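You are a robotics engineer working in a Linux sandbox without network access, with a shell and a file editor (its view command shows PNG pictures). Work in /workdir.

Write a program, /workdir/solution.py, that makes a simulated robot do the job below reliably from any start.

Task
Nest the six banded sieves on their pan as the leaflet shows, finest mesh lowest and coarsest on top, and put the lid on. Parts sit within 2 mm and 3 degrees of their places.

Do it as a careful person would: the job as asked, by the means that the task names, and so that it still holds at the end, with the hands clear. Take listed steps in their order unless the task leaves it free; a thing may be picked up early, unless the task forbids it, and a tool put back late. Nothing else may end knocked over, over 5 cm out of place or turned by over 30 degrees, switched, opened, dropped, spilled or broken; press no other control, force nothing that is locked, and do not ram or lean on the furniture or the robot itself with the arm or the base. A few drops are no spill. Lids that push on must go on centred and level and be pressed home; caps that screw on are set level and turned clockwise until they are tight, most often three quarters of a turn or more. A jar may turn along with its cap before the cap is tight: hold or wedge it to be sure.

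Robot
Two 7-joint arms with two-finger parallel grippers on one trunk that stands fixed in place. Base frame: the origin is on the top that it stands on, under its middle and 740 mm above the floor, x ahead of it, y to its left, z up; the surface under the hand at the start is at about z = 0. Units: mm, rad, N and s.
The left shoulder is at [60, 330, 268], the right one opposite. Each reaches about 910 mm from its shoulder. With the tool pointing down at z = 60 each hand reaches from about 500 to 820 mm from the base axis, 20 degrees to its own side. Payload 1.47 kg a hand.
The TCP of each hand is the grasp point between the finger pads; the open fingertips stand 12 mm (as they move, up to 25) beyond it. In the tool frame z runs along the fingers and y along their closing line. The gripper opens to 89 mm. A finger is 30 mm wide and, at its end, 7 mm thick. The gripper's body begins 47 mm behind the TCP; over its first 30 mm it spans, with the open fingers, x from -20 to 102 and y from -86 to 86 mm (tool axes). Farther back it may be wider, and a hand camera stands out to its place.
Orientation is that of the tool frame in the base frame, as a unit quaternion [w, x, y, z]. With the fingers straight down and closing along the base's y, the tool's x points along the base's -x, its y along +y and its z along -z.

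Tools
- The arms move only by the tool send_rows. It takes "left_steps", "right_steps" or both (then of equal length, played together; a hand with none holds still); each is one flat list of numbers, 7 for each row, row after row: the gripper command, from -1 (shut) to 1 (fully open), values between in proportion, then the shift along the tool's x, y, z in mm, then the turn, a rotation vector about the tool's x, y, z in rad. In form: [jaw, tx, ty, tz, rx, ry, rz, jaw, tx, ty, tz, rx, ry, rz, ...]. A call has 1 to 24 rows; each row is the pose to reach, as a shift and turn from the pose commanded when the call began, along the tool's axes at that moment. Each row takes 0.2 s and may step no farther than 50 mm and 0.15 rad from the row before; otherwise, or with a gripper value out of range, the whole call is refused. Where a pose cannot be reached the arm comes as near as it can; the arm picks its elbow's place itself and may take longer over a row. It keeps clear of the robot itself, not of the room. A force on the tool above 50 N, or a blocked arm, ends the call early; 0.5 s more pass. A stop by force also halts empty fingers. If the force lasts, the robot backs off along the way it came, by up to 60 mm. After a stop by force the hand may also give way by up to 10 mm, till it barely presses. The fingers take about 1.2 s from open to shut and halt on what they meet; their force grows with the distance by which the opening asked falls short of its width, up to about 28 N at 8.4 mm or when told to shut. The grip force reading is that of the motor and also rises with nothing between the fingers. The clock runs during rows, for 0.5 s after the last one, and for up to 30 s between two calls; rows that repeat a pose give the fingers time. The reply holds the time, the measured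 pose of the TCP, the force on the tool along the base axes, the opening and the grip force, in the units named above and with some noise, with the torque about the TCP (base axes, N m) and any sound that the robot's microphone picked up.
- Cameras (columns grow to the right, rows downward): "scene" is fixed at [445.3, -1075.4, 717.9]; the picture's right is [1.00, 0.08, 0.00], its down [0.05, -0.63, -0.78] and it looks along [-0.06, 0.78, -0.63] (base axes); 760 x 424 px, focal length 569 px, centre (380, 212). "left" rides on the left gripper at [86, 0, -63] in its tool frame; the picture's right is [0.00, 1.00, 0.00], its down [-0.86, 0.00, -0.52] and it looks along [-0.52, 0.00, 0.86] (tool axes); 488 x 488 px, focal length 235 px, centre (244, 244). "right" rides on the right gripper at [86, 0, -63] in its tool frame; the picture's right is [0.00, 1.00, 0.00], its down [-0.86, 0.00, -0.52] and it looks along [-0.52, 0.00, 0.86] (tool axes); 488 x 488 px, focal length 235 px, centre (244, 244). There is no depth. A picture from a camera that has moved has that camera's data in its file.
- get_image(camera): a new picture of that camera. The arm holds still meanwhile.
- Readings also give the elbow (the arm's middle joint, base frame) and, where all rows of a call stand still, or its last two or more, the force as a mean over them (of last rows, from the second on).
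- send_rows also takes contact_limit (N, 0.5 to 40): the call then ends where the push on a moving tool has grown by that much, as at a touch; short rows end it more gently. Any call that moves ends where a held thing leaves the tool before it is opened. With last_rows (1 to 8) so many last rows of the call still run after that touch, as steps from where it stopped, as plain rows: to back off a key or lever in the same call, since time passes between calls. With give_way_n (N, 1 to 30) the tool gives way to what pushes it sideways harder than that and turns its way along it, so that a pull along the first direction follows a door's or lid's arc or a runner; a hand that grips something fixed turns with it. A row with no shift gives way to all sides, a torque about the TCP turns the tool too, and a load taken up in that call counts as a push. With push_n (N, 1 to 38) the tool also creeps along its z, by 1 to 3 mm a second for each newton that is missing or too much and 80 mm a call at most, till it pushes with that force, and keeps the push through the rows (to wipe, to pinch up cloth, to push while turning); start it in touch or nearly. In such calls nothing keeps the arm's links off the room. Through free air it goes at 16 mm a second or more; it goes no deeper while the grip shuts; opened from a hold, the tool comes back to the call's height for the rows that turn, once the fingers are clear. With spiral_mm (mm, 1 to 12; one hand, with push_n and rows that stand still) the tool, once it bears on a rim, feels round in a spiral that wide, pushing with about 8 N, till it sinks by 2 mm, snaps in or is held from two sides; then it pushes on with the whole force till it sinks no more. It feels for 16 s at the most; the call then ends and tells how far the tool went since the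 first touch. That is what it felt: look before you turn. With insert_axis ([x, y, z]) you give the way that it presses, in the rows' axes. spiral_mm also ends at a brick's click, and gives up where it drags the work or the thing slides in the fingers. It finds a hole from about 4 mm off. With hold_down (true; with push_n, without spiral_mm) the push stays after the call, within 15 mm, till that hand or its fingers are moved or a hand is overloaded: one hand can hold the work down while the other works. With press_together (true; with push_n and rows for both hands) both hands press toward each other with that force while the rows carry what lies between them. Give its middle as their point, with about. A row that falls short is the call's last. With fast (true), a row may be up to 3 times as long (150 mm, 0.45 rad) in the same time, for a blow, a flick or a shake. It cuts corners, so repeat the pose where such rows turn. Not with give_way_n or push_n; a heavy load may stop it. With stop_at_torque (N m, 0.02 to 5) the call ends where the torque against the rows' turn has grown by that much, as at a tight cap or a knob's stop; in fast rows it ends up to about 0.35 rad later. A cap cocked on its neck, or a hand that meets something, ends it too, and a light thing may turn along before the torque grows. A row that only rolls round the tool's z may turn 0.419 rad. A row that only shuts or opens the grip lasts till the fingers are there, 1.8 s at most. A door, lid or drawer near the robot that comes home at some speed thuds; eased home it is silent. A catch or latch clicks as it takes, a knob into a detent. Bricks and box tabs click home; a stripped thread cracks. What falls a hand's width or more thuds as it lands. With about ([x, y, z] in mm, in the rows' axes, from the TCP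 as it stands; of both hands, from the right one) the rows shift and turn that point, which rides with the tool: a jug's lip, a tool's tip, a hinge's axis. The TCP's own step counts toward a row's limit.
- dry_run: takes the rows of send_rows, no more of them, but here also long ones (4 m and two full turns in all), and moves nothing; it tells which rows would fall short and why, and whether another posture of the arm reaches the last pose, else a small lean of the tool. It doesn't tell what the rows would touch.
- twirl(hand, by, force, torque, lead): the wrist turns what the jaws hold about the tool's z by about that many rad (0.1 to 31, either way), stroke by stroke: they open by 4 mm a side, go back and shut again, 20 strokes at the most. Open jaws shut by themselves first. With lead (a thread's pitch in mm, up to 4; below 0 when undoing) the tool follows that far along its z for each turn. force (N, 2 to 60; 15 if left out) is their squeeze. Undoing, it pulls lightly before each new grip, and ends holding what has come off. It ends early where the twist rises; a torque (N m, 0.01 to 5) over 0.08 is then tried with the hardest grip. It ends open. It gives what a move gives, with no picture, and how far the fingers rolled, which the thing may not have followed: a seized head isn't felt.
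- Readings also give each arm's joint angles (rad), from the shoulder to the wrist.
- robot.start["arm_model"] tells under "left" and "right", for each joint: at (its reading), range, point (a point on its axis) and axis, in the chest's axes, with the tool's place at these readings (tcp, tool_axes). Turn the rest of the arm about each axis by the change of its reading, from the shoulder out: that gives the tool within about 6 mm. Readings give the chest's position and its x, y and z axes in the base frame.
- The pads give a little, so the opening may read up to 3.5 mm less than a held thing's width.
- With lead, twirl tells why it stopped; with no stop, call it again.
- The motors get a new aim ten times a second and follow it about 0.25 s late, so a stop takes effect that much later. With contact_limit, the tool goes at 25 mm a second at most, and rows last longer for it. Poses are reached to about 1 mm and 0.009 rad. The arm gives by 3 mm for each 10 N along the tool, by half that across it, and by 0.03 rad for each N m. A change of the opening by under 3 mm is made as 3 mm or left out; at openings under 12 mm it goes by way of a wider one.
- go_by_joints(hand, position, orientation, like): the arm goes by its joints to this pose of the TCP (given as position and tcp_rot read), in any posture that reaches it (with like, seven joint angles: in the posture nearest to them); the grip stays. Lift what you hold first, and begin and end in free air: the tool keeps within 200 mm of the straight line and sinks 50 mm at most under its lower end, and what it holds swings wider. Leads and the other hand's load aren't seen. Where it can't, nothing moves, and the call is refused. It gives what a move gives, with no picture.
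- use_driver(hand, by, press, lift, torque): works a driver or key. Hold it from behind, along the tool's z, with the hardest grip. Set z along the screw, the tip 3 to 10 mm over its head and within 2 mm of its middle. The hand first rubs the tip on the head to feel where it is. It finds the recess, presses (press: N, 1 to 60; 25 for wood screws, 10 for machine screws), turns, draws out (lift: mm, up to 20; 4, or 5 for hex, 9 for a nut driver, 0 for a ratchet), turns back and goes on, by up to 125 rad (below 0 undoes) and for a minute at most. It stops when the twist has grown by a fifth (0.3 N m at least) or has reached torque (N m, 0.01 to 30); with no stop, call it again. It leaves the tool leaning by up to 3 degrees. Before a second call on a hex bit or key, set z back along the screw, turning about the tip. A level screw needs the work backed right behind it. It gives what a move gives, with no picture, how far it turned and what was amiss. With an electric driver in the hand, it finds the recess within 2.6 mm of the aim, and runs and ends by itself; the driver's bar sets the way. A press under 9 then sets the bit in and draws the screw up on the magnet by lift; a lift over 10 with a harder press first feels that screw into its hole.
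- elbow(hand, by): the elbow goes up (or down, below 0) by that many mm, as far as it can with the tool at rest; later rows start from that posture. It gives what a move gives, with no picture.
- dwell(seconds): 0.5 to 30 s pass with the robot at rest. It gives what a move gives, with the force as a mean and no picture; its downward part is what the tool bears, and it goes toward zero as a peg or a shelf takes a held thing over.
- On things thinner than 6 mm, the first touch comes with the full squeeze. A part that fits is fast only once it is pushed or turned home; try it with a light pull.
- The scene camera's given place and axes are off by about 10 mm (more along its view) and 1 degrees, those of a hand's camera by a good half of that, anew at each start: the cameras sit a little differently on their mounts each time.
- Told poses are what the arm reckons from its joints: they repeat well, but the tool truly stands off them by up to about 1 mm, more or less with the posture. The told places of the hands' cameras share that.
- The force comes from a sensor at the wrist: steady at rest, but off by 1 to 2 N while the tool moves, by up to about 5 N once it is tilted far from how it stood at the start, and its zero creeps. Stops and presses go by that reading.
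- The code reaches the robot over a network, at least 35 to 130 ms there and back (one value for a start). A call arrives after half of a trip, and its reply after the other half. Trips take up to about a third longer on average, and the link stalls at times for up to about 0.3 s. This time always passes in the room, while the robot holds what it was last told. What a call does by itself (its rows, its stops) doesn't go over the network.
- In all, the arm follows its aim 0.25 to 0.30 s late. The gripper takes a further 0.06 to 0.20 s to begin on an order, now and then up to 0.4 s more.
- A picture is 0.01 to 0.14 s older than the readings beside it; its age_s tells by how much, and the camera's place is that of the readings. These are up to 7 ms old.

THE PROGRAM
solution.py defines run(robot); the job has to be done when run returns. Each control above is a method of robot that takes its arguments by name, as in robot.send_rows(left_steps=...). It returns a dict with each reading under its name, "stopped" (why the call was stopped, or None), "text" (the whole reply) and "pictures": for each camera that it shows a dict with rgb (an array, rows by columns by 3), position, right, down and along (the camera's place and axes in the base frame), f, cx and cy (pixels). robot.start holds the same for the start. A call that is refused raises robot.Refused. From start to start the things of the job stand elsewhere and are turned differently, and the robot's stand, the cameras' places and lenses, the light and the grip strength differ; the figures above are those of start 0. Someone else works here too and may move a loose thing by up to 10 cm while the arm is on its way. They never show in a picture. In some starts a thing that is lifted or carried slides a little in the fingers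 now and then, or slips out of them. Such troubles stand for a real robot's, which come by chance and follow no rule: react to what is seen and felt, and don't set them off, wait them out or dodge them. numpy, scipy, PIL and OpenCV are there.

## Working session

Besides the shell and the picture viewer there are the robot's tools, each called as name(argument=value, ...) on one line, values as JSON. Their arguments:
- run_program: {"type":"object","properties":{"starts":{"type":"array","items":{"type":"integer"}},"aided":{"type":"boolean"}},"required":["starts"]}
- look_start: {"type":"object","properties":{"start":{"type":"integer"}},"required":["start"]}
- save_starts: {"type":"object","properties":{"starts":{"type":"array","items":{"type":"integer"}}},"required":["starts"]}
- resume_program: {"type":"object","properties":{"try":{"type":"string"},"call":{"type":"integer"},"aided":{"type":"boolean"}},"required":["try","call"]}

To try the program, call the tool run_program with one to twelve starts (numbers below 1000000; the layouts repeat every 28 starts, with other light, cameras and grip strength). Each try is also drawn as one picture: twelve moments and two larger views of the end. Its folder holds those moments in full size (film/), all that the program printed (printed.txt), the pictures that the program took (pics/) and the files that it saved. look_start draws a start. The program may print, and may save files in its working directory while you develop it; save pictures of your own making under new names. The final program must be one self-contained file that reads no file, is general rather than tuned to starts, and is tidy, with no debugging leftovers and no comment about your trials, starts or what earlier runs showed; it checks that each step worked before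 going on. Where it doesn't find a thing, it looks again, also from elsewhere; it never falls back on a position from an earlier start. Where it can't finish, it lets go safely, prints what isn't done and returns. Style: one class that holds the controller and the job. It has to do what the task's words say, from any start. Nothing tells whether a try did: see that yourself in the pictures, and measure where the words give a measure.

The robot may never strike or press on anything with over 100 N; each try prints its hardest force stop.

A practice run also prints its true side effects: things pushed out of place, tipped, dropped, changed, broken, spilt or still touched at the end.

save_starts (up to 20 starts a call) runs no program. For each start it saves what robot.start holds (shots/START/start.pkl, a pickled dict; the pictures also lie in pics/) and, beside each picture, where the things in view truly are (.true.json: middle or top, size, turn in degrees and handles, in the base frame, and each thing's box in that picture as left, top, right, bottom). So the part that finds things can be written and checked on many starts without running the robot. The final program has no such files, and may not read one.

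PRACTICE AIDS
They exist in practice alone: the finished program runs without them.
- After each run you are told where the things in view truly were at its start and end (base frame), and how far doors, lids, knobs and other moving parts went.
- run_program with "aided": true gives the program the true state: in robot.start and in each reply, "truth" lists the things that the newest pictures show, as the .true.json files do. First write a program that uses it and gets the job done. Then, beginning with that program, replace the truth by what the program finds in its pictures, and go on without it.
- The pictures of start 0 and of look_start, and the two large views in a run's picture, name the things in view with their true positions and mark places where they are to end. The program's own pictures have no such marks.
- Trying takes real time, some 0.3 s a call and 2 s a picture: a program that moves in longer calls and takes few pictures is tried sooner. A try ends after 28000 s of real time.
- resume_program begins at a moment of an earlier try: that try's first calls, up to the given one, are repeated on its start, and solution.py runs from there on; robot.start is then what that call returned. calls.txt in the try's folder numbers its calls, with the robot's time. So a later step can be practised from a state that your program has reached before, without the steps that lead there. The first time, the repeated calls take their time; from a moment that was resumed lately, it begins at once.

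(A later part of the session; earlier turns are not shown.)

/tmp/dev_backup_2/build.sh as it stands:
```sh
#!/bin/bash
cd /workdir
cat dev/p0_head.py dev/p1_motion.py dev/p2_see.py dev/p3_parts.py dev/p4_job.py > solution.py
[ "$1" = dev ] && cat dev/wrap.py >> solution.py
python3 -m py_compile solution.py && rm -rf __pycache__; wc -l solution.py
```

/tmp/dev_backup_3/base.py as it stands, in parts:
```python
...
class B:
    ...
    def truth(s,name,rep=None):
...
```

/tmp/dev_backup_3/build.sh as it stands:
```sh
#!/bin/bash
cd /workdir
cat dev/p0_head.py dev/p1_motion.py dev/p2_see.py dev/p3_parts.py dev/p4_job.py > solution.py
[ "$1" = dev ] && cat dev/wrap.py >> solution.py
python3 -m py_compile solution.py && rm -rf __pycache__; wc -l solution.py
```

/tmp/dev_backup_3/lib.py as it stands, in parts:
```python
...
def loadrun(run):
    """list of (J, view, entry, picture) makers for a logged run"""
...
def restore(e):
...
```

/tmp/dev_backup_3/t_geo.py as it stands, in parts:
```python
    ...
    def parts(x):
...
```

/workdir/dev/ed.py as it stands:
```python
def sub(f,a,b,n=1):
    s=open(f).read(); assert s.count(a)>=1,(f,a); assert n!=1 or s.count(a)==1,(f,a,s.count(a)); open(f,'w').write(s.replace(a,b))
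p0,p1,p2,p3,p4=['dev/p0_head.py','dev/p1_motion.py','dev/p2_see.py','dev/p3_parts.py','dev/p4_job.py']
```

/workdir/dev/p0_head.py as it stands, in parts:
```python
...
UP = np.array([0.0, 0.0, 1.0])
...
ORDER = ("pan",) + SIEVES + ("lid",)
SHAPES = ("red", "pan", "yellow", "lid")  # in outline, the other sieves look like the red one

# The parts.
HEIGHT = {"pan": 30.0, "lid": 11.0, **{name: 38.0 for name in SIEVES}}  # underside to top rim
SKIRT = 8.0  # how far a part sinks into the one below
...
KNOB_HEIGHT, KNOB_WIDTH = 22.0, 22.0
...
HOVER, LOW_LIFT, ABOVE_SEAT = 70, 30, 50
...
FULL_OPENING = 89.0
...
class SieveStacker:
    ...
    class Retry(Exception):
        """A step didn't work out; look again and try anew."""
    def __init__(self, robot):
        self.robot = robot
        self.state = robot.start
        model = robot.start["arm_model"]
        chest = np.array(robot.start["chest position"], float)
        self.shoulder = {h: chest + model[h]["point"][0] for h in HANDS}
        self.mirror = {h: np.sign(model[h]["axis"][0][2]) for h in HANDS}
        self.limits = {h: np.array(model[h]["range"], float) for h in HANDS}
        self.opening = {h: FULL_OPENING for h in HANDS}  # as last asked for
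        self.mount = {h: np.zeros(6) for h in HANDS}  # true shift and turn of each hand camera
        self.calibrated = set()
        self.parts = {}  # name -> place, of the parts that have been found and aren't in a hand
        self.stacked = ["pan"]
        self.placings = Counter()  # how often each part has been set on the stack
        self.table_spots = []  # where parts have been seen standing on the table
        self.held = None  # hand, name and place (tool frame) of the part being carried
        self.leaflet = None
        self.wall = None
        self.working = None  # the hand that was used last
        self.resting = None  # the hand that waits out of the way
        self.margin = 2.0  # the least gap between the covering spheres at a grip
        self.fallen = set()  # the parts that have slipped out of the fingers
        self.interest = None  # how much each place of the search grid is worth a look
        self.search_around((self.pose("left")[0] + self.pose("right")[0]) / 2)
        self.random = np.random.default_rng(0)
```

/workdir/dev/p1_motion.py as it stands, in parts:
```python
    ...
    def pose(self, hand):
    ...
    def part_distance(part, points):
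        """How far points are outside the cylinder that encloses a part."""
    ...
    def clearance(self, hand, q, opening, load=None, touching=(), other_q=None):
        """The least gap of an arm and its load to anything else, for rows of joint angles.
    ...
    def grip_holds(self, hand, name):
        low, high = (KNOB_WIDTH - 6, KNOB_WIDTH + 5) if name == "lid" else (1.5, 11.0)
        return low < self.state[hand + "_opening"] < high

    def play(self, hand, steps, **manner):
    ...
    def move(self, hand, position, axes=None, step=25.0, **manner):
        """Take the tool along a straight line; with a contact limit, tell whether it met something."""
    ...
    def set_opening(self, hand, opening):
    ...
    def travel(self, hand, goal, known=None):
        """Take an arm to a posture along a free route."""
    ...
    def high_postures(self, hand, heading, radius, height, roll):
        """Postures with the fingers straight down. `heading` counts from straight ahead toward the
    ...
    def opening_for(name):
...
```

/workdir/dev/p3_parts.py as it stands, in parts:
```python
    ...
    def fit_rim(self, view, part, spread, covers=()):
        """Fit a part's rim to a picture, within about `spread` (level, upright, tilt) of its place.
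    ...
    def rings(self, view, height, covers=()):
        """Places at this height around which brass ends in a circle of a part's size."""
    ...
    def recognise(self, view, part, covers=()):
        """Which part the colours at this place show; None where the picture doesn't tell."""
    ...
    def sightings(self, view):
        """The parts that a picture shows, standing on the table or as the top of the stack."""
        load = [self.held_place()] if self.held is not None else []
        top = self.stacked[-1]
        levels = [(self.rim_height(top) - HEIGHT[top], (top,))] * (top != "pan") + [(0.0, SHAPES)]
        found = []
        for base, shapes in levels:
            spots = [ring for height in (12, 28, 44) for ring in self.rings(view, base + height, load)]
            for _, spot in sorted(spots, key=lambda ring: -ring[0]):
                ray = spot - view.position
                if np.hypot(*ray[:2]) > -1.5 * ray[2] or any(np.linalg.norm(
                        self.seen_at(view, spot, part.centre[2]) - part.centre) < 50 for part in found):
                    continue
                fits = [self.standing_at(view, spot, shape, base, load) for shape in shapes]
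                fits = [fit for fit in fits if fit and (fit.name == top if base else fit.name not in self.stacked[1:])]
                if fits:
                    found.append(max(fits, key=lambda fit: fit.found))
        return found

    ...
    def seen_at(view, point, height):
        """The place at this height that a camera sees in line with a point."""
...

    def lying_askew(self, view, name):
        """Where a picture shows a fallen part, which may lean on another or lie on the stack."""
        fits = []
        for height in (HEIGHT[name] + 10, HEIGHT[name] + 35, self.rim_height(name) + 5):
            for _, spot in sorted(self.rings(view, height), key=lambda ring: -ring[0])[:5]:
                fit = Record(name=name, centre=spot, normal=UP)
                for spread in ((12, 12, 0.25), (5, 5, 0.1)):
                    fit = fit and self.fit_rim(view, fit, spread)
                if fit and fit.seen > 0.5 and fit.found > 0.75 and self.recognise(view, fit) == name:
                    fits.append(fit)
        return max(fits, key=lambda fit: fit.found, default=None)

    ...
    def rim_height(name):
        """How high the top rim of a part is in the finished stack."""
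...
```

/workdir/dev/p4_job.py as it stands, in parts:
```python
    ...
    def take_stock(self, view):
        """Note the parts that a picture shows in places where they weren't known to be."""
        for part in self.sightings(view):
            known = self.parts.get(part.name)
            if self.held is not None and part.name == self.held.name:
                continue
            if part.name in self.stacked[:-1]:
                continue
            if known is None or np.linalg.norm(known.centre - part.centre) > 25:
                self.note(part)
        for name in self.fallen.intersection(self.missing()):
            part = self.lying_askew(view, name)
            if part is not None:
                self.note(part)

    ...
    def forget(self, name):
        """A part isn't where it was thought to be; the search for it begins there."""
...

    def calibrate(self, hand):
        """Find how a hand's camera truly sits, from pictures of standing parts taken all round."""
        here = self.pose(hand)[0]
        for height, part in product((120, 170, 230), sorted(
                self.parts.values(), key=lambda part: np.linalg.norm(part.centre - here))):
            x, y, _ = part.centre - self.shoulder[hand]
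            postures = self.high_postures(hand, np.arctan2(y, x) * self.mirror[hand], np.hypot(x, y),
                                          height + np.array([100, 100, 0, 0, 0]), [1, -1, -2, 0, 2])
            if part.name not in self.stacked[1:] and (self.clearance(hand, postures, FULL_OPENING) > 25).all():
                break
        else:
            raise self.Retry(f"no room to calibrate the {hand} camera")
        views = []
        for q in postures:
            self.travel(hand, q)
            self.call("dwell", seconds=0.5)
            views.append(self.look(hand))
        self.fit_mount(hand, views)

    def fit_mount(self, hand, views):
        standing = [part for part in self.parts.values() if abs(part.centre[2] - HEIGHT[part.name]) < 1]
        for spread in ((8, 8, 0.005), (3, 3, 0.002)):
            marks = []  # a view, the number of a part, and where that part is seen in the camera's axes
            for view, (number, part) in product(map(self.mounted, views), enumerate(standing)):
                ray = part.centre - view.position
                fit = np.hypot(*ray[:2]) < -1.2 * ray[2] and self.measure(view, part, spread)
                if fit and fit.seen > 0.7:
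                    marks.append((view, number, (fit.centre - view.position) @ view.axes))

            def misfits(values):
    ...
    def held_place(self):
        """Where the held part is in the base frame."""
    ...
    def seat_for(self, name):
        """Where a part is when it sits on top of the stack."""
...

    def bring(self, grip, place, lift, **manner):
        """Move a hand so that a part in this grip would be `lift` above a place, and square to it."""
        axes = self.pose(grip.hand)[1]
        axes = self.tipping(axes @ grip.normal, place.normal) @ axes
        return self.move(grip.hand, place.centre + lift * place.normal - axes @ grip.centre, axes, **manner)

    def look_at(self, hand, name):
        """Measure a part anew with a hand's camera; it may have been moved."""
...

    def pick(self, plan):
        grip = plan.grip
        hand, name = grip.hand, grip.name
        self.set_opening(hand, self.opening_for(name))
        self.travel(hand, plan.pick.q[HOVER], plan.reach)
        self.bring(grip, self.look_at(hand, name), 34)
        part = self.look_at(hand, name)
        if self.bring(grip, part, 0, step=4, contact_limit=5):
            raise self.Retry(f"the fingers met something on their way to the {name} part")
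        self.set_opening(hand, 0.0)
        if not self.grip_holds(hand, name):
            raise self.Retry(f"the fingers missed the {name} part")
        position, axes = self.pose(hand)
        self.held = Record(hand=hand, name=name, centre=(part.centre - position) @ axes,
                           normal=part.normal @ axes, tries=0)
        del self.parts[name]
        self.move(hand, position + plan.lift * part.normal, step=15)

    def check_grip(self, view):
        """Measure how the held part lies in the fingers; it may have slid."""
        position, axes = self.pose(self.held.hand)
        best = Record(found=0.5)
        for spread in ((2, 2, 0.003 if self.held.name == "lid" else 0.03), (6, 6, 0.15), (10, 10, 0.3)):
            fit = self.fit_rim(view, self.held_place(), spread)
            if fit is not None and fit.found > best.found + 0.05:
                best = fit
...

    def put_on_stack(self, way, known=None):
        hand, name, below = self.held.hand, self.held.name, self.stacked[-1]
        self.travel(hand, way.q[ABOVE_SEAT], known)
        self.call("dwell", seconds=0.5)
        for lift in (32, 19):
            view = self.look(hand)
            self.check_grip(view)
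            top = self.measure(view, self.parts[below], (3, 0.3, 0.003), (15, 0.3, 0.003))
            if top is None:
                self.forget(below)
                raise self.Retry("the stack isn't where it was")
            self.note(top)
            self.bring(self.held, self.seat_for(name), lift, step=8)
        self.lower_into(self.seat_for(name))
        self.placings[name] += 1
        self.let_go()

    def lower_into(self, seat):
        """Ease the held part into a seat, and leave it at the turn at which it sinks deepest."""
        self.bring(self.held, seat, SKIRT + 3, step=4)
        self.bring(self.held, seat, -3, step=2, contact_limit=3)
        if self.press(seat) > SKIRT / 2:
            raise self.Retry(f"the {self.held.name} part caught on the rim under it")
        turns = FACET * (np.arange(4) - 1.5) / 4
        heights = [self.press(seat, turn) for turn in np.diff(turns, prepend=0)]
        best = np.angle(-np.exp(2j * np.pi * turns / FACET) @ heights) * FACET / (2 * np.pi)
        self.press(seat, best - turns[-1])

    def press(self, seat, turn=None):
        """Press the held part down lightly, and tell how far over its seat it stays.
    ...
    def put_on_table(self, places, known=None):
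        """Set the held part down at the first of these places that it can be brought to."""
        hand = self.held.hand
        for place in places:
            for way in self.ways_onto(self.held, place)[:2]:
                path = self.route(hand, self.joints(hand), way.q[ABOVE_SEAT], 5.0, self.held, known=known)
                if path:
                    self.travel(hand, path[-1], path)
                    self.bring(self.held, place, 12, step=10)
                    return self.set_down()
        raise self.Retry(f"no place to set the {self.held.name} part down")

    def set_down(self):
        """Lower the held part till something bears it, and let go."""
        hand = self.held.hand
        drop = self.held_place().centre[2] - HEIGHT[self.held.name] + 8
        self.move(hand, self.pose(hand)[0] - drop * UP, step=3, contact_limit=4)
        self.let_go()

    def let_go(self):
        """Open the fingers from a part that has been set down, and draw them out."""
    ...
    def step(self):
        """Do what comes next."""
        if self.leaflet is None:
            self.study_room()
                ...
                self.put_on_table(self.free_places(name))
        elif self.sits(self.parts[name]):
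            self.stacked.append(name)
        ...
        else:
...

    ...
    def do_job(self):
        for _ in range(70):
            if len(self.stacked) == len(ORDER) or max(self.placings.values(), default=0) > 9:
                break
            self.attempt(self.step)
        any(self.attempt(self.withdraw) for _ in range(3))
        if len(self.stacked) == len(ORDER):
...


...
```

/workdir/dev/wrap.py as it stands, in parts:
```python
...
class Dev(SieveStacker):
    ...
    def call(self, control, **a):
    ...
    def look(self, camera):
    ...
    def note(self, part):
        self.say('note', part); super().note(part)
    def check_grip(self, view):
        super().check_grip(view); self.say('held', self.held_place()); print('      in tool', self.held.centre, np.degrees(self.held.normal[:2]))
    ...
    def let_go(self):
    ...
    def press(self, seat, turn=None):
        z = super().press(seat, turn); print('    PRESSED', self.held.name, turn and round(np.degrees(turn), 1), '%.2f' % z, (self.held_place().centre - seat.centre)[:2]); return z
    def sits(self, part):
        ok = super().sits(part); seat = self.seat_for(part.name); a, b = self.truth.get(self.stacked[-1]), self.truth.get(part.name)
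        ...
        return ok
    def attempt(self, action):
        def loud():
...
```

View /tmp/a.png

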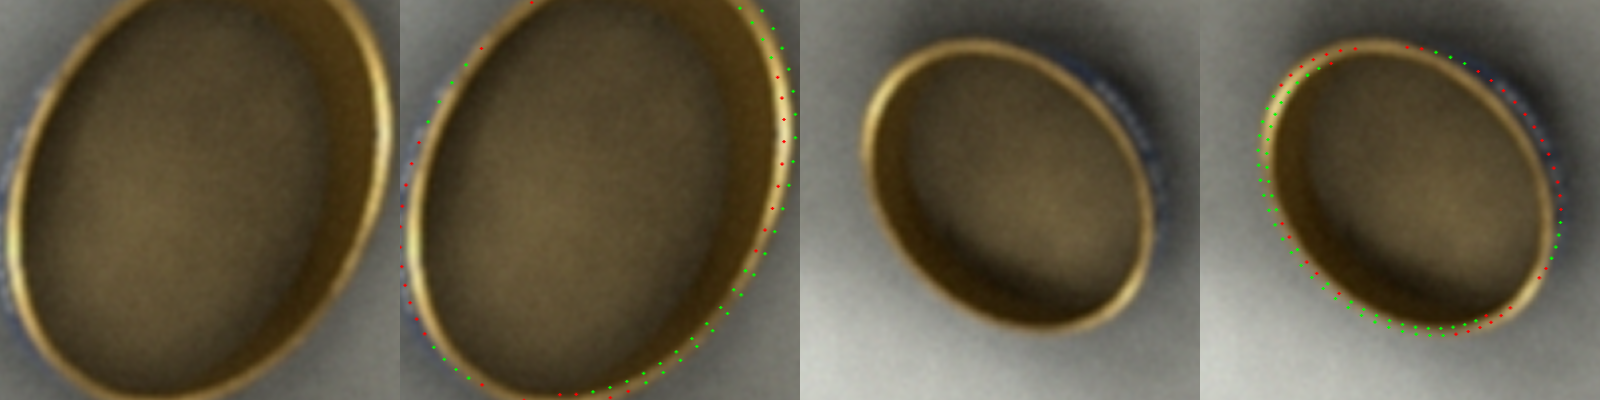

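```bash
cd /workdir; cat > dev/t_cands.py <<'E'
exec(open('dev/lib.py').read())
cv2.setNumThreads(1)
k=int(sys.argv[1]); out=[]
runs=sorted(glob.glob('runs/010_*')+glob.glob('runs/008_*')+glob.glob('runs/011_*'))[k::2]
for d in runs:
    run=os.path.basename(d); L=[e for e in loadrun(run) if e['why'][-1] in ('search','calibrate') and not e['held']][:17]
    for e in L:
        J,v,p=restore(e); done=[]
        spots=[r for h in (12,28,44) for r in J.rings(v,h)]
        for _,spot in sorted(spots,key=lambda r:-r[0]):
            ray=spot-v.position
            if np.hypot(*ray[:2])>-1.5*ray[2]: continue
            if sum(np.linalg.norm(J.seen_at(v,spot,30)-c)<50 for c in done)>1: continue
            done.append(J.seen_at(v,spot,30)); fits=[]
            for shape in SHAPES:
                H=HEIGHT[shape]
                for depth in (0,BAND_BOTTOM) if shape in ('pan','yellow') else (0,):
                    c=J.seen_at(v,spot,H-depth)+depth*UP
                    f=J.fit_rim(v,Record(name=shape,centre=c,normal=UP),(5,5,.01))
                    if f is None or f.seen<.5: continue
                    name=J.recognise(v,f); ok=abs(f.centre[2]-H)<10+.03*(v.position[2]-H); c=J.seen_at(v,f.centre,H)
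                    tr=[n for n,t in e['true'].items() if n in ORDER and np.hypot(*(c-t['centre'])[:2])<30 and t['centre'][2]<25]
                    fits.append((shape,name,f.found,f.seen,ok,tr[0] if tr else None))
            out.append((run,e['n'],fits))
pickle.dump(out,open('/tmp/cands%d.pkl'%k,'wb'))
E
export OMP_NUM_THREADS=1 OPENBLAS_NUM_THREADS=1; time (timeout 560 python3 dev/t_cands.py 0 & timeout 560 python3 dev/t_cands.py 1; wait); cat > /tmp/t4.py <<'E'
import pickle; from collections import Counter
D=pickle.load(open('/tmp/cands0.pkl','rb'))+pickle.load(open('/tmp/cands1.pkl','rb')); SH=("red","pan","yellow","lid")
def rule(lo,tol,nolid):
    good=set(); bad=[]
    for run,n,fits in D:
        best=max([f[2] for f in fits if f[4] and not(nolid and f[0]=='lid')],default=0)
        c=[f for f in fits if f[4] and (f[1]==f[0] or (f[0]=='red' and f[1] not in SH+(None,))) and f[2]>=max(.8 if f[0]=='lid' else lo,best-tol)]
        if c:
            f=max(c,key=lambda f:f[2])
            if f[1]==f[5]: good.add((run,n,f[1]))
            else: bad.append((run,n,f[1],f[5],round(float(f[2]),2),round(float(best),2)))
    return Counter(g[2] for g in good),bad
for r in ((.6,1,0),(.7,1,0),(.75,1,0),(.6,.15,0),(.7,.15,0),(.7,.2,1),(.7,.1,0)):
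    g,b=rule(*r); print(r,sum(g.values()),dict(g),len(b),b[:8])
E
python3 /tmp/t4.py
```

```text
(0.6, 1, 0) 1183 {'green': 145, 'red': 171, 'white': 93, 'yellow': 172, 'lid': 127, 'blue': 112, 'black': 173, 'pan': 190} 87 [('008_start1', 7, 'pan', 'blue', 0.72, 0.93), ('008_start11', 27, 'pan', None, 1.0, 1.0), ('008_start11', 27, 'pan', None, 1.0, 1.0), ('008_start30', 11, 'pan', None, 1.0, 1.0), ('008_start30', 11, 'pan', None, 1.0, 1.0), ('008_start30', 17, 'pan', None, 1.0, 1.0), ('008_start30', 17, 'pan', None, 1.0, 1.0), ('008_start30', 31, 'pan', None, 1.0, 1.0)]
(0.7, 1, 0) 1180 {'green': 145, 'red': 170, 'white': 92, 'yellow': 172, 'lid': 127, 'blue': 112, 'black': 172, 'pan': 190} 83 [('008_start1', 7, 'pan', 'blue', 0.72, 0.93), ('008_start11', 27, 'pan', None, 1.0, 1.0), ('008_start11', 27, 'pan', None, 1.0, 1.0), ('008_start30', 11, 'pan', None, 1.0, 1.0), ('008_start30', 11, 'pan', None, 1.0, 1.0), ('008_start30', 17, 'pan', None, 1.0, 1.0), ('008_start30', 17, 'pan', None, 1.0, 1.0), ('008_start30', 31, 'pan', None, 1.0, 1.0)]
(0.75, 1, 0) 1177 {'green': 145, 'red': 169, 'white': 92, 'yellow': 172, 'lid': 127, 'blue': 112, 'black': 170, 'pan': 190} 77 [('008_start11', 27, 'pan', None, 1.0, 1.0), ('008_start11', 27, 'pan', None, 1.0, 1.0), ('008_start30', 11, 'pan', None, 1.0, 1.0), ('008_start30', 11, 'pan', None, 1.0, 1.0), ('008_start30', 17, 'pan', None, 1.0, 1.0), ('008_start30', 17, 'pan', None, 1.0, 1.0), ('008_start30', 31, 'pan', None, 1.0, 1.0), ('008_start30', 31, 'pan', None, 1.0, 1.0)]
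(0.6, 0.15, 0) 1172 {'green': 144, 'red': 169, 'white': 93, 'yellow': 172, 'lid': 127, 'blue': 111, 'black': 170, 'pan': 186} 68 [('008_start11', 27, 'pan', None, 1.0, 1.0), ('008_start11', 27, 'pan', None, 1.0, 1.0), ('008_start30', 11, 'pan', None, 1.0, 1.0), ('008_start30', 11, 'pan', None, 1.0, 1.0), ('008_start30', 17, 'pan', None, 1.0, 1.0), ('008_start30', 17, 'pan', None, 1.0, 1.0), ('008_start30', 31, 'pan', None, 1.0, 1.0), ('008_start30', 31, 'pan', None, 1.0, 1.0)]
(0.7, 0.15, 0) 1169 {'green': 144, 'red': 168, 'white': 92, 'yellow': 172, 'lid': 127, 'blue': 111, 'black': 169, 'pan': 186} 68 [('008_start11', 27, 'pan', None, 1.0, 1.0), ('008_start11', 27, 'pan', None, 1.0, 1.0), ('008_start30', 11, 'pan', None, 1.0, 1.0), ('008_start30', 11, 'pan', None, 1.0, 1.0), ('008_start30', 17, 'pan', None, 1.0, 1.0), ('008_start30', 17, 'pan', None, 1.0, 1.0), ('008_start30', 31, 'pan', None, 1.0, 1.0), ('008_start30', 31, 'pan', None, 1.0, 1.0)]
(0.7, 0.2, 1) 1180 {'green': 145, 'red': 170, 'white': 92, 'yellow': 172, 'lid': 127, 'blue': 112, 'black': 172, 'pan': 190} 73 [('008_start1', 7, 'pan', 'blue', 0.72, 0.86), ('008_start11', 27, 'pan', None, 1.0, 1.0), ('008_start11', 27, 'pan', None, 1.0, 1.0), ('008_start30', 11, 'pan', None, 1.0, 1.0), ('008_start30', 11, 'pan', None, 1.0, 1.0), ('008_start30', 17, 'pan', None, 1.0, 1.0), ('008_start30', 17, 'pan', None, 1.0, 1.0), ('008_start30', 31, 'pan', None, 1.0, 1.0)]
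(0.7, 0.1, 0) 1155 {'green': 144, 'red': 160, 'white': 92, 'yellow': 172, 'lid': 127, 'blue': 110, 'black': 169, 'pan': 181} 67 [('008_start11', 27, 'pan', None, 1.0, 1.0), ('008_start11', 27, 'pan', None, 1.0, 1.0), ('008_start30', 11, 'pan', None, 1.0, 1.0), ('008_start30', 11, 'pan', None, 1.0, 1.0), ('008_start30', 17, 'pan', None, 1.0, 1.0), ('008_start30', 17, 'pan', None, 1.0, 1.0), ('008_start30', 31, 'pan', None, 1.0, 1.0), ('008_start30', 31, 'pan', None, 1.0, 1.0)]
real	5m17.903s
user	9m12.715s
sys	0m5.622s
```

```bash
cd /workdir; cat >> /tmp/t4.py <<'E'
print()
for r in ((.6,1,0),(.75,1,0),(.75,.2,0)):
    g,b=rule(*r); print(r,sum(g.values()),sorted(set(x for x in b if x[2:4]!=('pan',None))))
print(sorted(set(x[:2]+x[4:] for x in b if x[2:4]==('pan',None))))
E
python3 /tmp/t4.py | tail -4;  python3 - <<'E'
exec(open('dev/lib.py').read())
for run,n in (('008_start11',27),('008_start30',11),('008_start30',31)):
    e=[e for e in loadrun(run) if e['n']==n][0]; J,v,p=restore(e); print(run,n,[(s.name,s.centre.round()) for s in J.sightings(v)],list(e['true']))
E
```

```text
(0.6, 1, 0) 1183 [('008_start1', 7, 'pan', 'blue', 0.72, 0.93), ('008_start10', 3, 'pan', 'blue', 0.8, 1.0), ('008_start10', 49, 'lid', 'red', 0.94, 0.94), ('008_start41', 17, 'pan', 'blue', 0.63, 0.89), ('008_start41', 17, 'pan', 'blue', 0.65, 0.9), ('008_start9', 17, 'pan', 'blue', 0.77, 0.99), ('008_start9', 17, 'pan', 'blue', 0.78, 0.99), ('008_start9', 49, 'pan', 'blue', 0.77, 0.99), ('008_start9', 49, 'pan', 'blue', 0.78, 1.0), ('010_start1', 11, 'lid', 'blue', 0.95, 0.95), ('010_start11', 5, 'pan', 'blue', 0.74, 1.0), ('010_start11', 5, 'pan', 'blue', 0.75, 1.0), ('010_start41', 28, 'lid', 'blue', 1.0, 1.0), ('010_start6', 15, 'pan', 'red', 0.82, 1.0), ('011_start34', 39, 'pan', 'blue',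 0.79, 1.0), ('011_start34', 39, 'pan', 'blue', 0.8, 1.0), ('011_start37', 13, 'pan', 'blue', 0.7, 1.0), ('011_start37', 17, 'pan', 'blue', 0.71, 1.0), ('011_start38', 22, 'pan', 'blue', 0.62, 0.94), ('011_start38', 22, 'pan', 'blue', 0.64, 0.95), ('011_start38', 24, 'pan', 'red', 0.76, 0.76), ('011_start38', 75, 'yellow', 'green', 0.81, 0.91)]
(0.75, 1, 0) 1177 [('008_start10', 3, 'pan', 'blue', 0.8, 1.0), ('008_start10', 49, 'lid', 'red', 0.94, 0.94), ('008_start9', 17, 'pan', 'blue', 0.77, 0.99), ('008_start9', 17, 'pan', 'blue', 0.78, 0.99), ('008_start9', 49, 'pan', 'blue', 0.77, 0.99), ('008_start9', 49, 'pan', 'blue', 0.78, 1.0), ('010_start1', 11, 'lid', 'blue', 0.95, 0.95), ('010_start11', 5, 'pan', 'blue', 0.75, 1.0), ('010_start41', 28, 'lid', 'blue', 1.0, 1.0), ('010_start6', 15, 'pan', 'red', 0.82, 1.0), ('011_start34', 39, 'pan', 'blue', 0.79, 1.0), ('011_start34', 39, 'pan', 'blue', 0.8, 1.0), ('011_start38', 24, 'pan', 'red', 0.76, 0.76), ('011_start38', 75, 'yellow', 'green', 0.81, 0.91)]
(0.75, 0.2, 0) 1176 [('008_start10', 3, 'pan', 'blue', 0.8, 1.0), ('008_start10', 49, 'lid', 'red', 0.94, 0.94), ('010_start1', 11, 'lid', 'blue', 0.95, 0.95), ('010_start41', 28, 'lid', 'blue', 1.0, 1.0), ('010_start6', 15, 'pan', 'red', 0.82, 1.0), ('011_start34', 39, 'pan', 'blue', 0.8, 1.0), ('011_start38', 24, 'pan', 'red', 0.76, 0.76), ('011_start38', 75, 'yellow', 'green', 0.81, 0.91)]
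[('008_start10', 5, 0.96, 0.96), ('008_start10', 7, 0.98, 0.98), ('008_start10', 15, 1.0, 1.0), ('008_start10', 33, 0.98, 0.98), ('008_start11', 27, 1.0, 1.0), ('008_start12', 29, 1.0, 1.0), ('008_start3', 17, 1.0, 1.0), ('008_start30', 11, 1.0, 1.0), ('008_start30', 17, 1.0, 1.0), ('008_start30', 31, 1.0, 1.0), ('008_start41', 5, 0.97, 0.97), ('008_start41', 7, 0.88, 0.88), ('008_start41', 7, 0.9, 0.9), ('008_start41', 15, 1.0, 1.0), ('008_start41', 34, 1.0, 1.0), ('008_start9', 23, 0.92, 0.92), ('008_start9', 29, 0.98, 0.98), ('010_start10', 21, 0.98, 1.0), ('010_start10', 24, 1.0, 1.0), ('010_start2', 9, 0.96, 0.96), ('010_start4', 34, 0.93, 0.93), ('010_start41', 3, 1.0, 1.0), ('010_start41', 5, 0.83, 0.83), ('010_start41', 5, 0.84, 0.84), ('010_start41', 13, 1.0, 1.0), ('011_start34', 9, 0.94, 0.94), ('011_start34', 9, 0.95, 0.95), ('011_start34', 13, 0.98, 0.98), ('011_start37', 9, 0.88, 0.89), ('011_start37', 9, 0.89, 0.89), ('011_start40', 7, 0.98, 0.98), ('011_start40', 9, 1.0, 1.0), ('011_start40', 30, 0.99, 0.99), ('011_start40', 38, 0.98, 0.98)]
008_start11 27 [('red', array([ 367., -130.,   38.])), ('black', array([ 135., -198.,   38.])), ('green', array([138.,  57.,  38.])), ('pan', array([ 291., -269.,   30.]))] ['red', 'blue', 'yellow', 'green', 'white', 'black', 'lid', 'jar']
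008_start30 11 [('pan', array([ 301., -195.,   30.])), ('blue', array([ 113., -106.,   38.])), ('green', array([327., -46.,  38.])), ('black', array([205.,  35.,  38.]))] ['red', 'blue', 'yellow', 'green', 'white', 'black', 'lid', 'leaflet', 'jar']
008_start30 31 [('red', array([ 488., -226.,   38.])), ('white', array([ 511., -519.,   38.])), ('pan', array([ 296., -199.,   30.])), ('yellow', array([ 320., -375.,   38.]))] ['red', 'blue', 'yellow', 'green', 'white', 'black', 'lid', 'jar']
```

```bash
cd /workdir; cat > /tmp/t5.py <<'E'
import pickle,numpy as np; from collections import Counter
D=pickle.load(open('/tmp/cands0.pkl','rb'))+pickle.load(open('/tmp/cands1.pkl','rb')); SH=("red","pan","yellow","lid")
v=[(max([f[2] for f in fits if f[4] and f[0]!='lid'],default=0),l[5],l[2]) for _,_,fits in D for l in fits if l[0]=='lid' and l[1]=='lid' and l[4] and l[2]>.8]
print('true lid: best other',np.percentile([a for a,t,_ in v if t=='lid'],[50,90,97,100]),'own',np.percentile([b for a,t,b in v if t=='lid'],[1,5,20]),'false',[(round(float(a),2),round(float(b),2)) for a,t,b in v if t!='lid'])
def rule(lo,tol,w):
    good=set(); bad=[]
    for run,n,fits in D:
        sc=lambda f:f[2]*(w if f[0]=='lid' else 1)
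        best=max([sc(f) for f in fits if f[4]],default=0)
        c=[f for f in fits if f[4] and (f[1]==f[0] or (f[0]=='red' and f[1] not in SH+(None,))) and sc(f)>=max(lo,best-tol)]
        if c:
            f=max(c,key=sc)
            if f[1]==f[5] or (f[1],f[5])==('pan',None): good.add((run,n,f[1]))
            else: bad.append((run,n,f[1],f[5],round(float(f[2]),2),round(float(best),2)))
    return Counter(g[2] for g in good),bad
for r in ((.6,1,1),(.7,.1,.8),(.7,.05,.8),(.7,0,.8),(.7,0.05,.85),(.72,.08,.8)):
    g,b=rule(*r); print(r,sum(g.values()),dict(g),len(b),b[:5] if r[1]<1 else '')
E
python3 /tmp/t5.py
```

```text
true lid: best other [0.43852901 0.54873428 0.58755284 0.675     ] own [0.85714286 0.97208333 1.        ] false [(0.89, 0.94), (0.89, 0.94), (0.87, 0.95), (0.87, 0.95), (0.92, 1.0)]
(0.6, 1, 1) 1216 {'red': 171, 'blue': 112, 'black': 173, 'pan': 221, 'lid': 129, 'white': 93, 'yellow': 172, 'green': 145} 27 
(0.7, 0.1, 0.8) 1208 {'red': 170, 'blue': 112, 'black': 172, 'pan': 221, 'lid': 124, 'white': 92, 'yellow': 172, 'green': 145} 1 [('011_start38', 24, 'pan', 'red', 0.76, 0.76)]
(0.7, 0.05, 0.8) 1183 {'red': 156, 'blue': 112, 'black': 170, 'pan': 220, 'lid': 124, 'white': 92, 'yellow': 164, 'green': 145} 1 [('011_start38', 24, 'pan', 'red', 0.76, 0.76)]
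(0.7, 0, 0.8) 1118 {'red': 143, 'blue': 112, 'black': 167, 'pan': 216, 'lid': 124, 'white': 92, 'yellow': 121, 'green': 143} 1 [('011_start38', 24, 'pan', 'red', 0.76, 0.76)]
(0.7, 0.05, 0.85) 1184 {'red': 156, 'blue': 112, 'black': 169, 'pan': 220, 'lid': 126, 'white': 92, 'yellow': 164, 'green': 145} 1 [('011_start38', 24, 'pan', 'red', 0.76, 0.76)]
(0.72, 0.08, 0.8) 1200 {'red': 165, 'blue': 112, 'black': 172, 'pan': 220, 'lid': 124, 'white': 92, 'yellow': 170, 'green': 145} 1 [('011_start38', 24, 'pan', 'red', 0.76, 0.76)]
```

```bash
cd /workdir; python3 - <<'E'
exec(open('dev/ed.py').read())
s=open(p3).read()
a=s.index('                fits = [self.standing_at('); b=s.index('    def lying_askew')
s=s[:a]+'''                part = self.standing_at(view, spot, shapes, base, load)
                if part and (part.name == top if base else part.name not in self.stacked[1:]):
                    found.append(part)
        return found

    @staticmethod
    def seen_at(view, point, height):
        """The place at this height that a camera sees in line with a point."""
        ray = point - view.position
        return view.position + ray * (height - view.position[2]) / ray[2]

    def standing_at(self, view, spot, shapes, base, covers):
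        """The part, standing at the height `base`, that a ring of brass belongs to; None if in doubt."""
        fits = []
        for shape in shapes:
            height = base + HEIGHT[shape]
            for depth in (0, BAND_BOTTOM) if shape in ("pan", "yellow") else (0,):
                centre = self.seen_at(view, spot, height - depth) + depth * UP
                fit = self.fit_rim(view, Record(name=shape, centre=centre, normal=UP), (5, 5, 0.01), covers)
                if fit and fit.seen > 0.5 and abs(fit.centre[2] - height) < 10 + 0.03 * (view.position[2] - height):
                    fit.found *= 0.8 if shape == "lid" else 1.0  # a mere outline fits the other parts too
                    fits.append(fit)
        fits.sort(key=lambda fit: -fit.found)
        for fit in fits:
            if fit.found > max(0.8 if fit.name == "pan" else 0.7, fits[0].found - 0.1):
                name = self.recognise(view, fit, covers)
                if name == fit.name or (fit.name == "red" and name not in SHAPES + (None,)):
                    return Record(name=name, centre=self.seen_at(view, fit.centre, base + HEIGHT[name]), normal=UP)
        return None

'''+s[b:]
open(p3,'w').write(s)

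sub(p4,'''            known = self.parts.get(part.name)
            if self.held is not None and part.name == self.held.name:
                continue
            if part.name in self.stacked[:-1]:
                continue
            if known is None or np.linalg.norm(known.centre - part.centre) > 25:
                self.note(part)
''','''            known = self.parts.get(part.name)
            if part.name in self.stacked[:-1] or (self.held is not None and part.name == self.held.name):
                continue
            if known is None or np.linalg.norm(known.centre - part.centre) > 25:
                for other in list(self.parts.values()):
                    if other.name not in self.stacked[1:] and self.part_distance(other, part.centre) < 0:
                        self.forget(other.name)
                self.note(part)
''')
s=open(p4).read()
a=s.index('    def calibrate('); b=s.index('        for spread in ((8, 8, 0.005)')
s=s[:a]+'''    def landmarks(self):
        """The parts that stand level at a known height, with nothing on them."""
        return [part for part in self.parts.values() if part.name == self.stacked[-1]
                or (part.name not in self.stacked and abs(part.centre[2] - HEIGHT[part.name]) < 1.5)]

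    def calibrate(self, hand):
        """Find how a hand's camera truly sits, from pictures of standing parts taken all round."""
        here = self.pose(hand)[0]
        nearest = sorted(self.landmarks(), key=lambda part: np.linalg.norm(part.centre - here))
        rounds = []
        for aside, height, part in product((0, 80, -80), (85, 135, 195), nearest):
            x, y, _ = part.centre - self.shoulder[hand]
            postures = self.high_postures(hand, np.arctan2(y, x) * self.mirror[hand], np.hypot(x, y) + aside,
                                          part.centre[2] + height + np.array([100, 100, 0, 0, 0]), [1, -1, -2, 0, 2])
            rounds.append(postures[self.clearance(hand, postures, FULL_OPENING) > 25])
        views = []
        for q in max(rounds, key=len):
            self.travel(hand, q)
            self.call("dwell", seconds=0.5)
            views.append(self.look(hand))
        if len(views) < 3:
            raise self.Retry(f"no room to calibrate the {hand} camera")
        self.fit_mount(hand, views)

    def fit_mount(self, hand, views):
        """Fit the camera's shift and turn, and the landmarks' places, so that all pictures agree."""
        standing = self.landmarks()
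'''+s[b:]
a=s.index('    def sits('); b=s.index('    def bring(')
s=s[:a]+'''    def sits(self, part, slack):
        """Whether a part is in its seat on the stack, and at most `slack` too high."""
        miss = part.centre - self.seat_for(part.name).centre
        return np.hypot(*miss[:2]) < 5 and -3 < miss[2] < slack and np.hypot(*part.normal[:2]) < 0.04

'''+s[b:]
a=s.index('    def pick('); b=s.index('    def check_grip(')
s=s[:a]+'''    def pick(self, plan):
        """Go to a part, grip it and lift it."""
        hand, name = plan.grip.hand, plan.grip.name
        self.set_opening(hand, self.opening_for(name))
        self.travel(hand, plan.pick.q[HOVER], plan.reach)
        self.look_at(hand, name)
        self.grasp(plan.grip)
        self.move(hand, self.pose(hand)[0] + plan.lift * self.held_place().normal, step=15)

    def grasp(self, grip):
        """Come down on a part from just above it, and close the fingers."""
        hand, name = grip.hand, grip.name
        self.bring(grip, self.parts[name], 34)
        part = self.look_at(hand, name)
        if self.bring(grip, part, 0, step=4, contact_limit=5):
            raise self.Retry(f"the fingers met something on their way to the {name} part")
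        self.set_opening(hand, 0.0)
        if not self.grip_holds(hand, name):
            raise self.Retry(f"the fingers missed the {name} part")
        position, axes = self.pose(hand)
        self.held = Record(hand=hand, name=name, centre=(part.centre - position) @ axes,
                           normal=part.normal @ axes, grip=grip, tries=0)
        del self.parts[name]

'''+s[b:]
open(p4,'w').write(s)
sub(p4,'''    def put_on_stack(self, way, known=None):
        hand, name, below = self.held.hand, self.held.name, self.stacked[-1]
''','''    def put_on_stack(self, way, known=None):
        """Line the held part up over the stack and seat it; if it stays a little high, seat it again."""
        hand, name, grip, below = self.held.hand, self.held.name, self.held.grip, self.stacked[-1]
''')
sub(p4,'''        self.lower_into(self.seat_for(name))
        self.placings[name] += 1
        self.let_go()

    def lower_into(self, seat):
        """Ease the held part into a seat, and leave it at the turn at which it sinks deepest."""
        self.bring(self.held, seat, SKIRT + 3, step=4)
''','''        self.lower_into(self.seat_for(name), SKIRT + 3)
        for _ in range(2):
            if self.sits(self.parts[name], SLACK if name == "lid" else SLACK / 2) or not self.sits(self.parts[name], 4):
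                break
            self.grasp(grip)
            self.lower_into(self.seat_for(name), 5)

    def lower_into(self, seat, lift):
        """Ease the held part into a seat from this height, and let go at the turn at which it sinks deepest."""
        self.bring(self.held, seat, lift, step=4)
''')
sub(p4,'''        self.press(seat, best - turns[-1])
''','''        self.press(seat, best - turns[-1])
        self.let_go()
''')
sub(p4,'''                    self.bring(self.held, place, 12, step=10)
                    return self.set_down()
''','''                    self.bring(self.held, place, -8, step=3, contact_limit=4)
                    if self.held_place().centre[2] > place.centre[2] + 15:
                        raise self.Retry(f"the place for the {self.held.name} part is taken")
                    return self.let_go()
''')
sub(p4,'''    def set_down(self):
        """Lower the held part till something bears it, and let go."""
        hand = self.held.hand
        drop = self.held_place().centre[2] - HEIGHT[self.held.name] + 8
        self.move(hand, self.pose(hand)[0] - drop * UP, step=3, contact_limit=4)
        self.let_go()

''','')
sub(p4,'''            self.set_down()
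''','''            hand, drop = self.held.hand, self.held_place().centre[2] - HEIGHT[self.held.name] + 8
            self.move(hand, self.pose(hand)[0] - drop * UP, step=3, contact_limit=4)
            self.let_go()
''')
sub(p4,'''        elif self.sits(self.parts[name]):''','''        elif self.sits(self.parts[name], SLACK):''')
sub(p4,'''        for _ in range(70):
            if len(self.stacked) == len(ORDER) or max(self.placings.values(), default=0) > 9:
                break
            self.attempt(self.step)
''','''        steps = Counter()
        while len(self.stacked) < len(ORDER) and steps[len(self.stacked)] < PATIENCE:
            steps[len(self.stacked)] += 1
            self.attempt(self.step)
''')
sub(p0,'''        self.placings = Counter()  # how often each part has been set on the stack
''','')
sub(p0,'''outline, the other sieves look like the red one
''','''outline, the other sieves look like the red one
SLACK = 1.5  # how far over its seat a part may stay
PATIENCE = 18  # steps for one part before the job is given up
''')
sub(p1,'''        low, high = (KNOB_WIDTH - 6, KNOB_WIDTH + 5) if name == "lid" else (1.5, 11.0)
        return low < self.state[hand + "_opening"] < high
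''','''        return self.state[hand + "_opening"] > (KNOB_WIDTH - 6 if name == "lid" else 1.5)
''')
sub(p4,'''        if not self.grip_holds(hand, name):
            raise''','''        if not self.grip_holds(hand, name) or self.state[hand + "_opening"] > self.opening_for(name) - 13:
            raise''')
w='dev/wrap.py'
s=open(w).read(); a=s.index('    def sits('); b=s.index('    def attempt(')
s=s[:a]+'''    def lower_into(self, seat, lift):
        super().lower_into(seat, lift); part = self.parts[seat.name]; a, b = self.truth.get(self.stacked[-1]), self.truth.get(part.name)
        print('RESULT', part.name, lift, self.sits(part, .75), 'miss', part.centre - seat.centre, 'abs %.2f' % (part.centre[2] - self.rim_height(part.name)), 'tilt', np.degrees(part.normal[:2]), a and b and (b['centre'][2], (b['yaw'] - a['yaw'] + 11.25) % 22.5 - 11.25))
'''+s[b:]
open(w,'w').write(s)
E
dev/build.sh dev; sed -i 's/f%.2f/f%s/; s/\.found/.name[:0]/' dev/t_sight.py; cat dev/t_sight.py | head -20; python3 dev/t_sight.py 2>&1 | head -30 | cut -c1-120
```

```text
1284 solution.py
exec(open('dev/lib.py').read())
for i in DEV:
    J,s=fresh(i); J.leaflet=true_leaflet(things(i)['sieve stack leaflet']); P=true_parts(i)
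    for c in HANDS:
        v=J.prepare(c,s['pictures'][c]); t=time.time(); S=J.sightings(v); t=time.time()-t
        hit={p.name for p in S}
        miss=['%s(%.2f,%.1f)'%(k,J.rim_edges(v,p,())[3][0].mean(),np.hypot(*(p.centre-v.position)[:2])/(v.position[2]-38)) for k,p in P.items() if k not in hit and J.rim_edges(v,p,())[3][0].mean()>.5]
        print(i,c,'; '.join('%s f%s e%.0f'%(p.name,p.name[:0],np.linalg.norm(p.centre-P[p.name].centre)) for p in S),'MISS',*miss,'%.1fs'%t)
0 left pan f e4; lid f e2; yellow f e4 MISS red(1.00,0.6) green(1.00,0.3) 1.5s
0 right lid f e7; pan f e10; red f e11 MISS yellow(1.00,0.3) white(1.00,0.4) 1.2s
1 left yellow f e7 MISS green(0.81,0.2) 0.9s
1 right lid f e10; white f e6 MISS 0.5s
2 left red f e6; pan f e5 MISS green(0.64,0.2) 0.7s
2 right red f e7; pan f e8; yellow f e6 MISS white(1.00,0.5) 1.2s
3 left lid f e5 MISS red(1.00,0.1) 1.5s
3 right lid f e2; yellow f e6 MISS white(1.00,0.2) 1.0s
4 left pan f e2; green f e2 MISS black(1.00,0.1) 1.0s
4 right lid f e8; white f e7; yellow f e11 MISS 0.7s
5 left red f e9; green f e6; yellow f e9 MISS blue(1.00,0.2) 1.3s
5 right lid f e5 MISS red(0.62,1.8) 0.6s
6 left red f e6; black f e2; blue f e4 MISS 0.9s
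6 right lid f e11; red f e19; pan f e19 MISS white(0.59,0.3) 1.0s
7 left pan f e3; blue f e3; green f e5; yellow f e3 MISS 1.1s
7 right lid f e5; red f e2; white f e3 MISS 0.7s
9 left lid f e3 MISS red(0.89,0.2) 1.1s
9 right lid f e7; yellow f e5 MISS white(0.71,0.3) 0.7s
10 left green f e9 MISS 1.5s
10 right pan f e12; lid f e8; red f e11; green f e15 MISS yellow(1.00,0.3) 1.4s
11 left red f e6; lid f e8 MISS 0.7s
11 right lid f e6; pan f e1; yellow f e2 MISS white(1.00,0.1) 1.2s
12 left red f e5; green f e5 MISS black(1.00,0.1) 0.7s
12 right lid f e5; red f e5 MISS 0.8s
13 left  MISS green(0.81,0.3) black(1.00,0.3) 1.4s
13 right white f e15; yellow f e19 MISS lid(0.79,2.0) 0.5s
```

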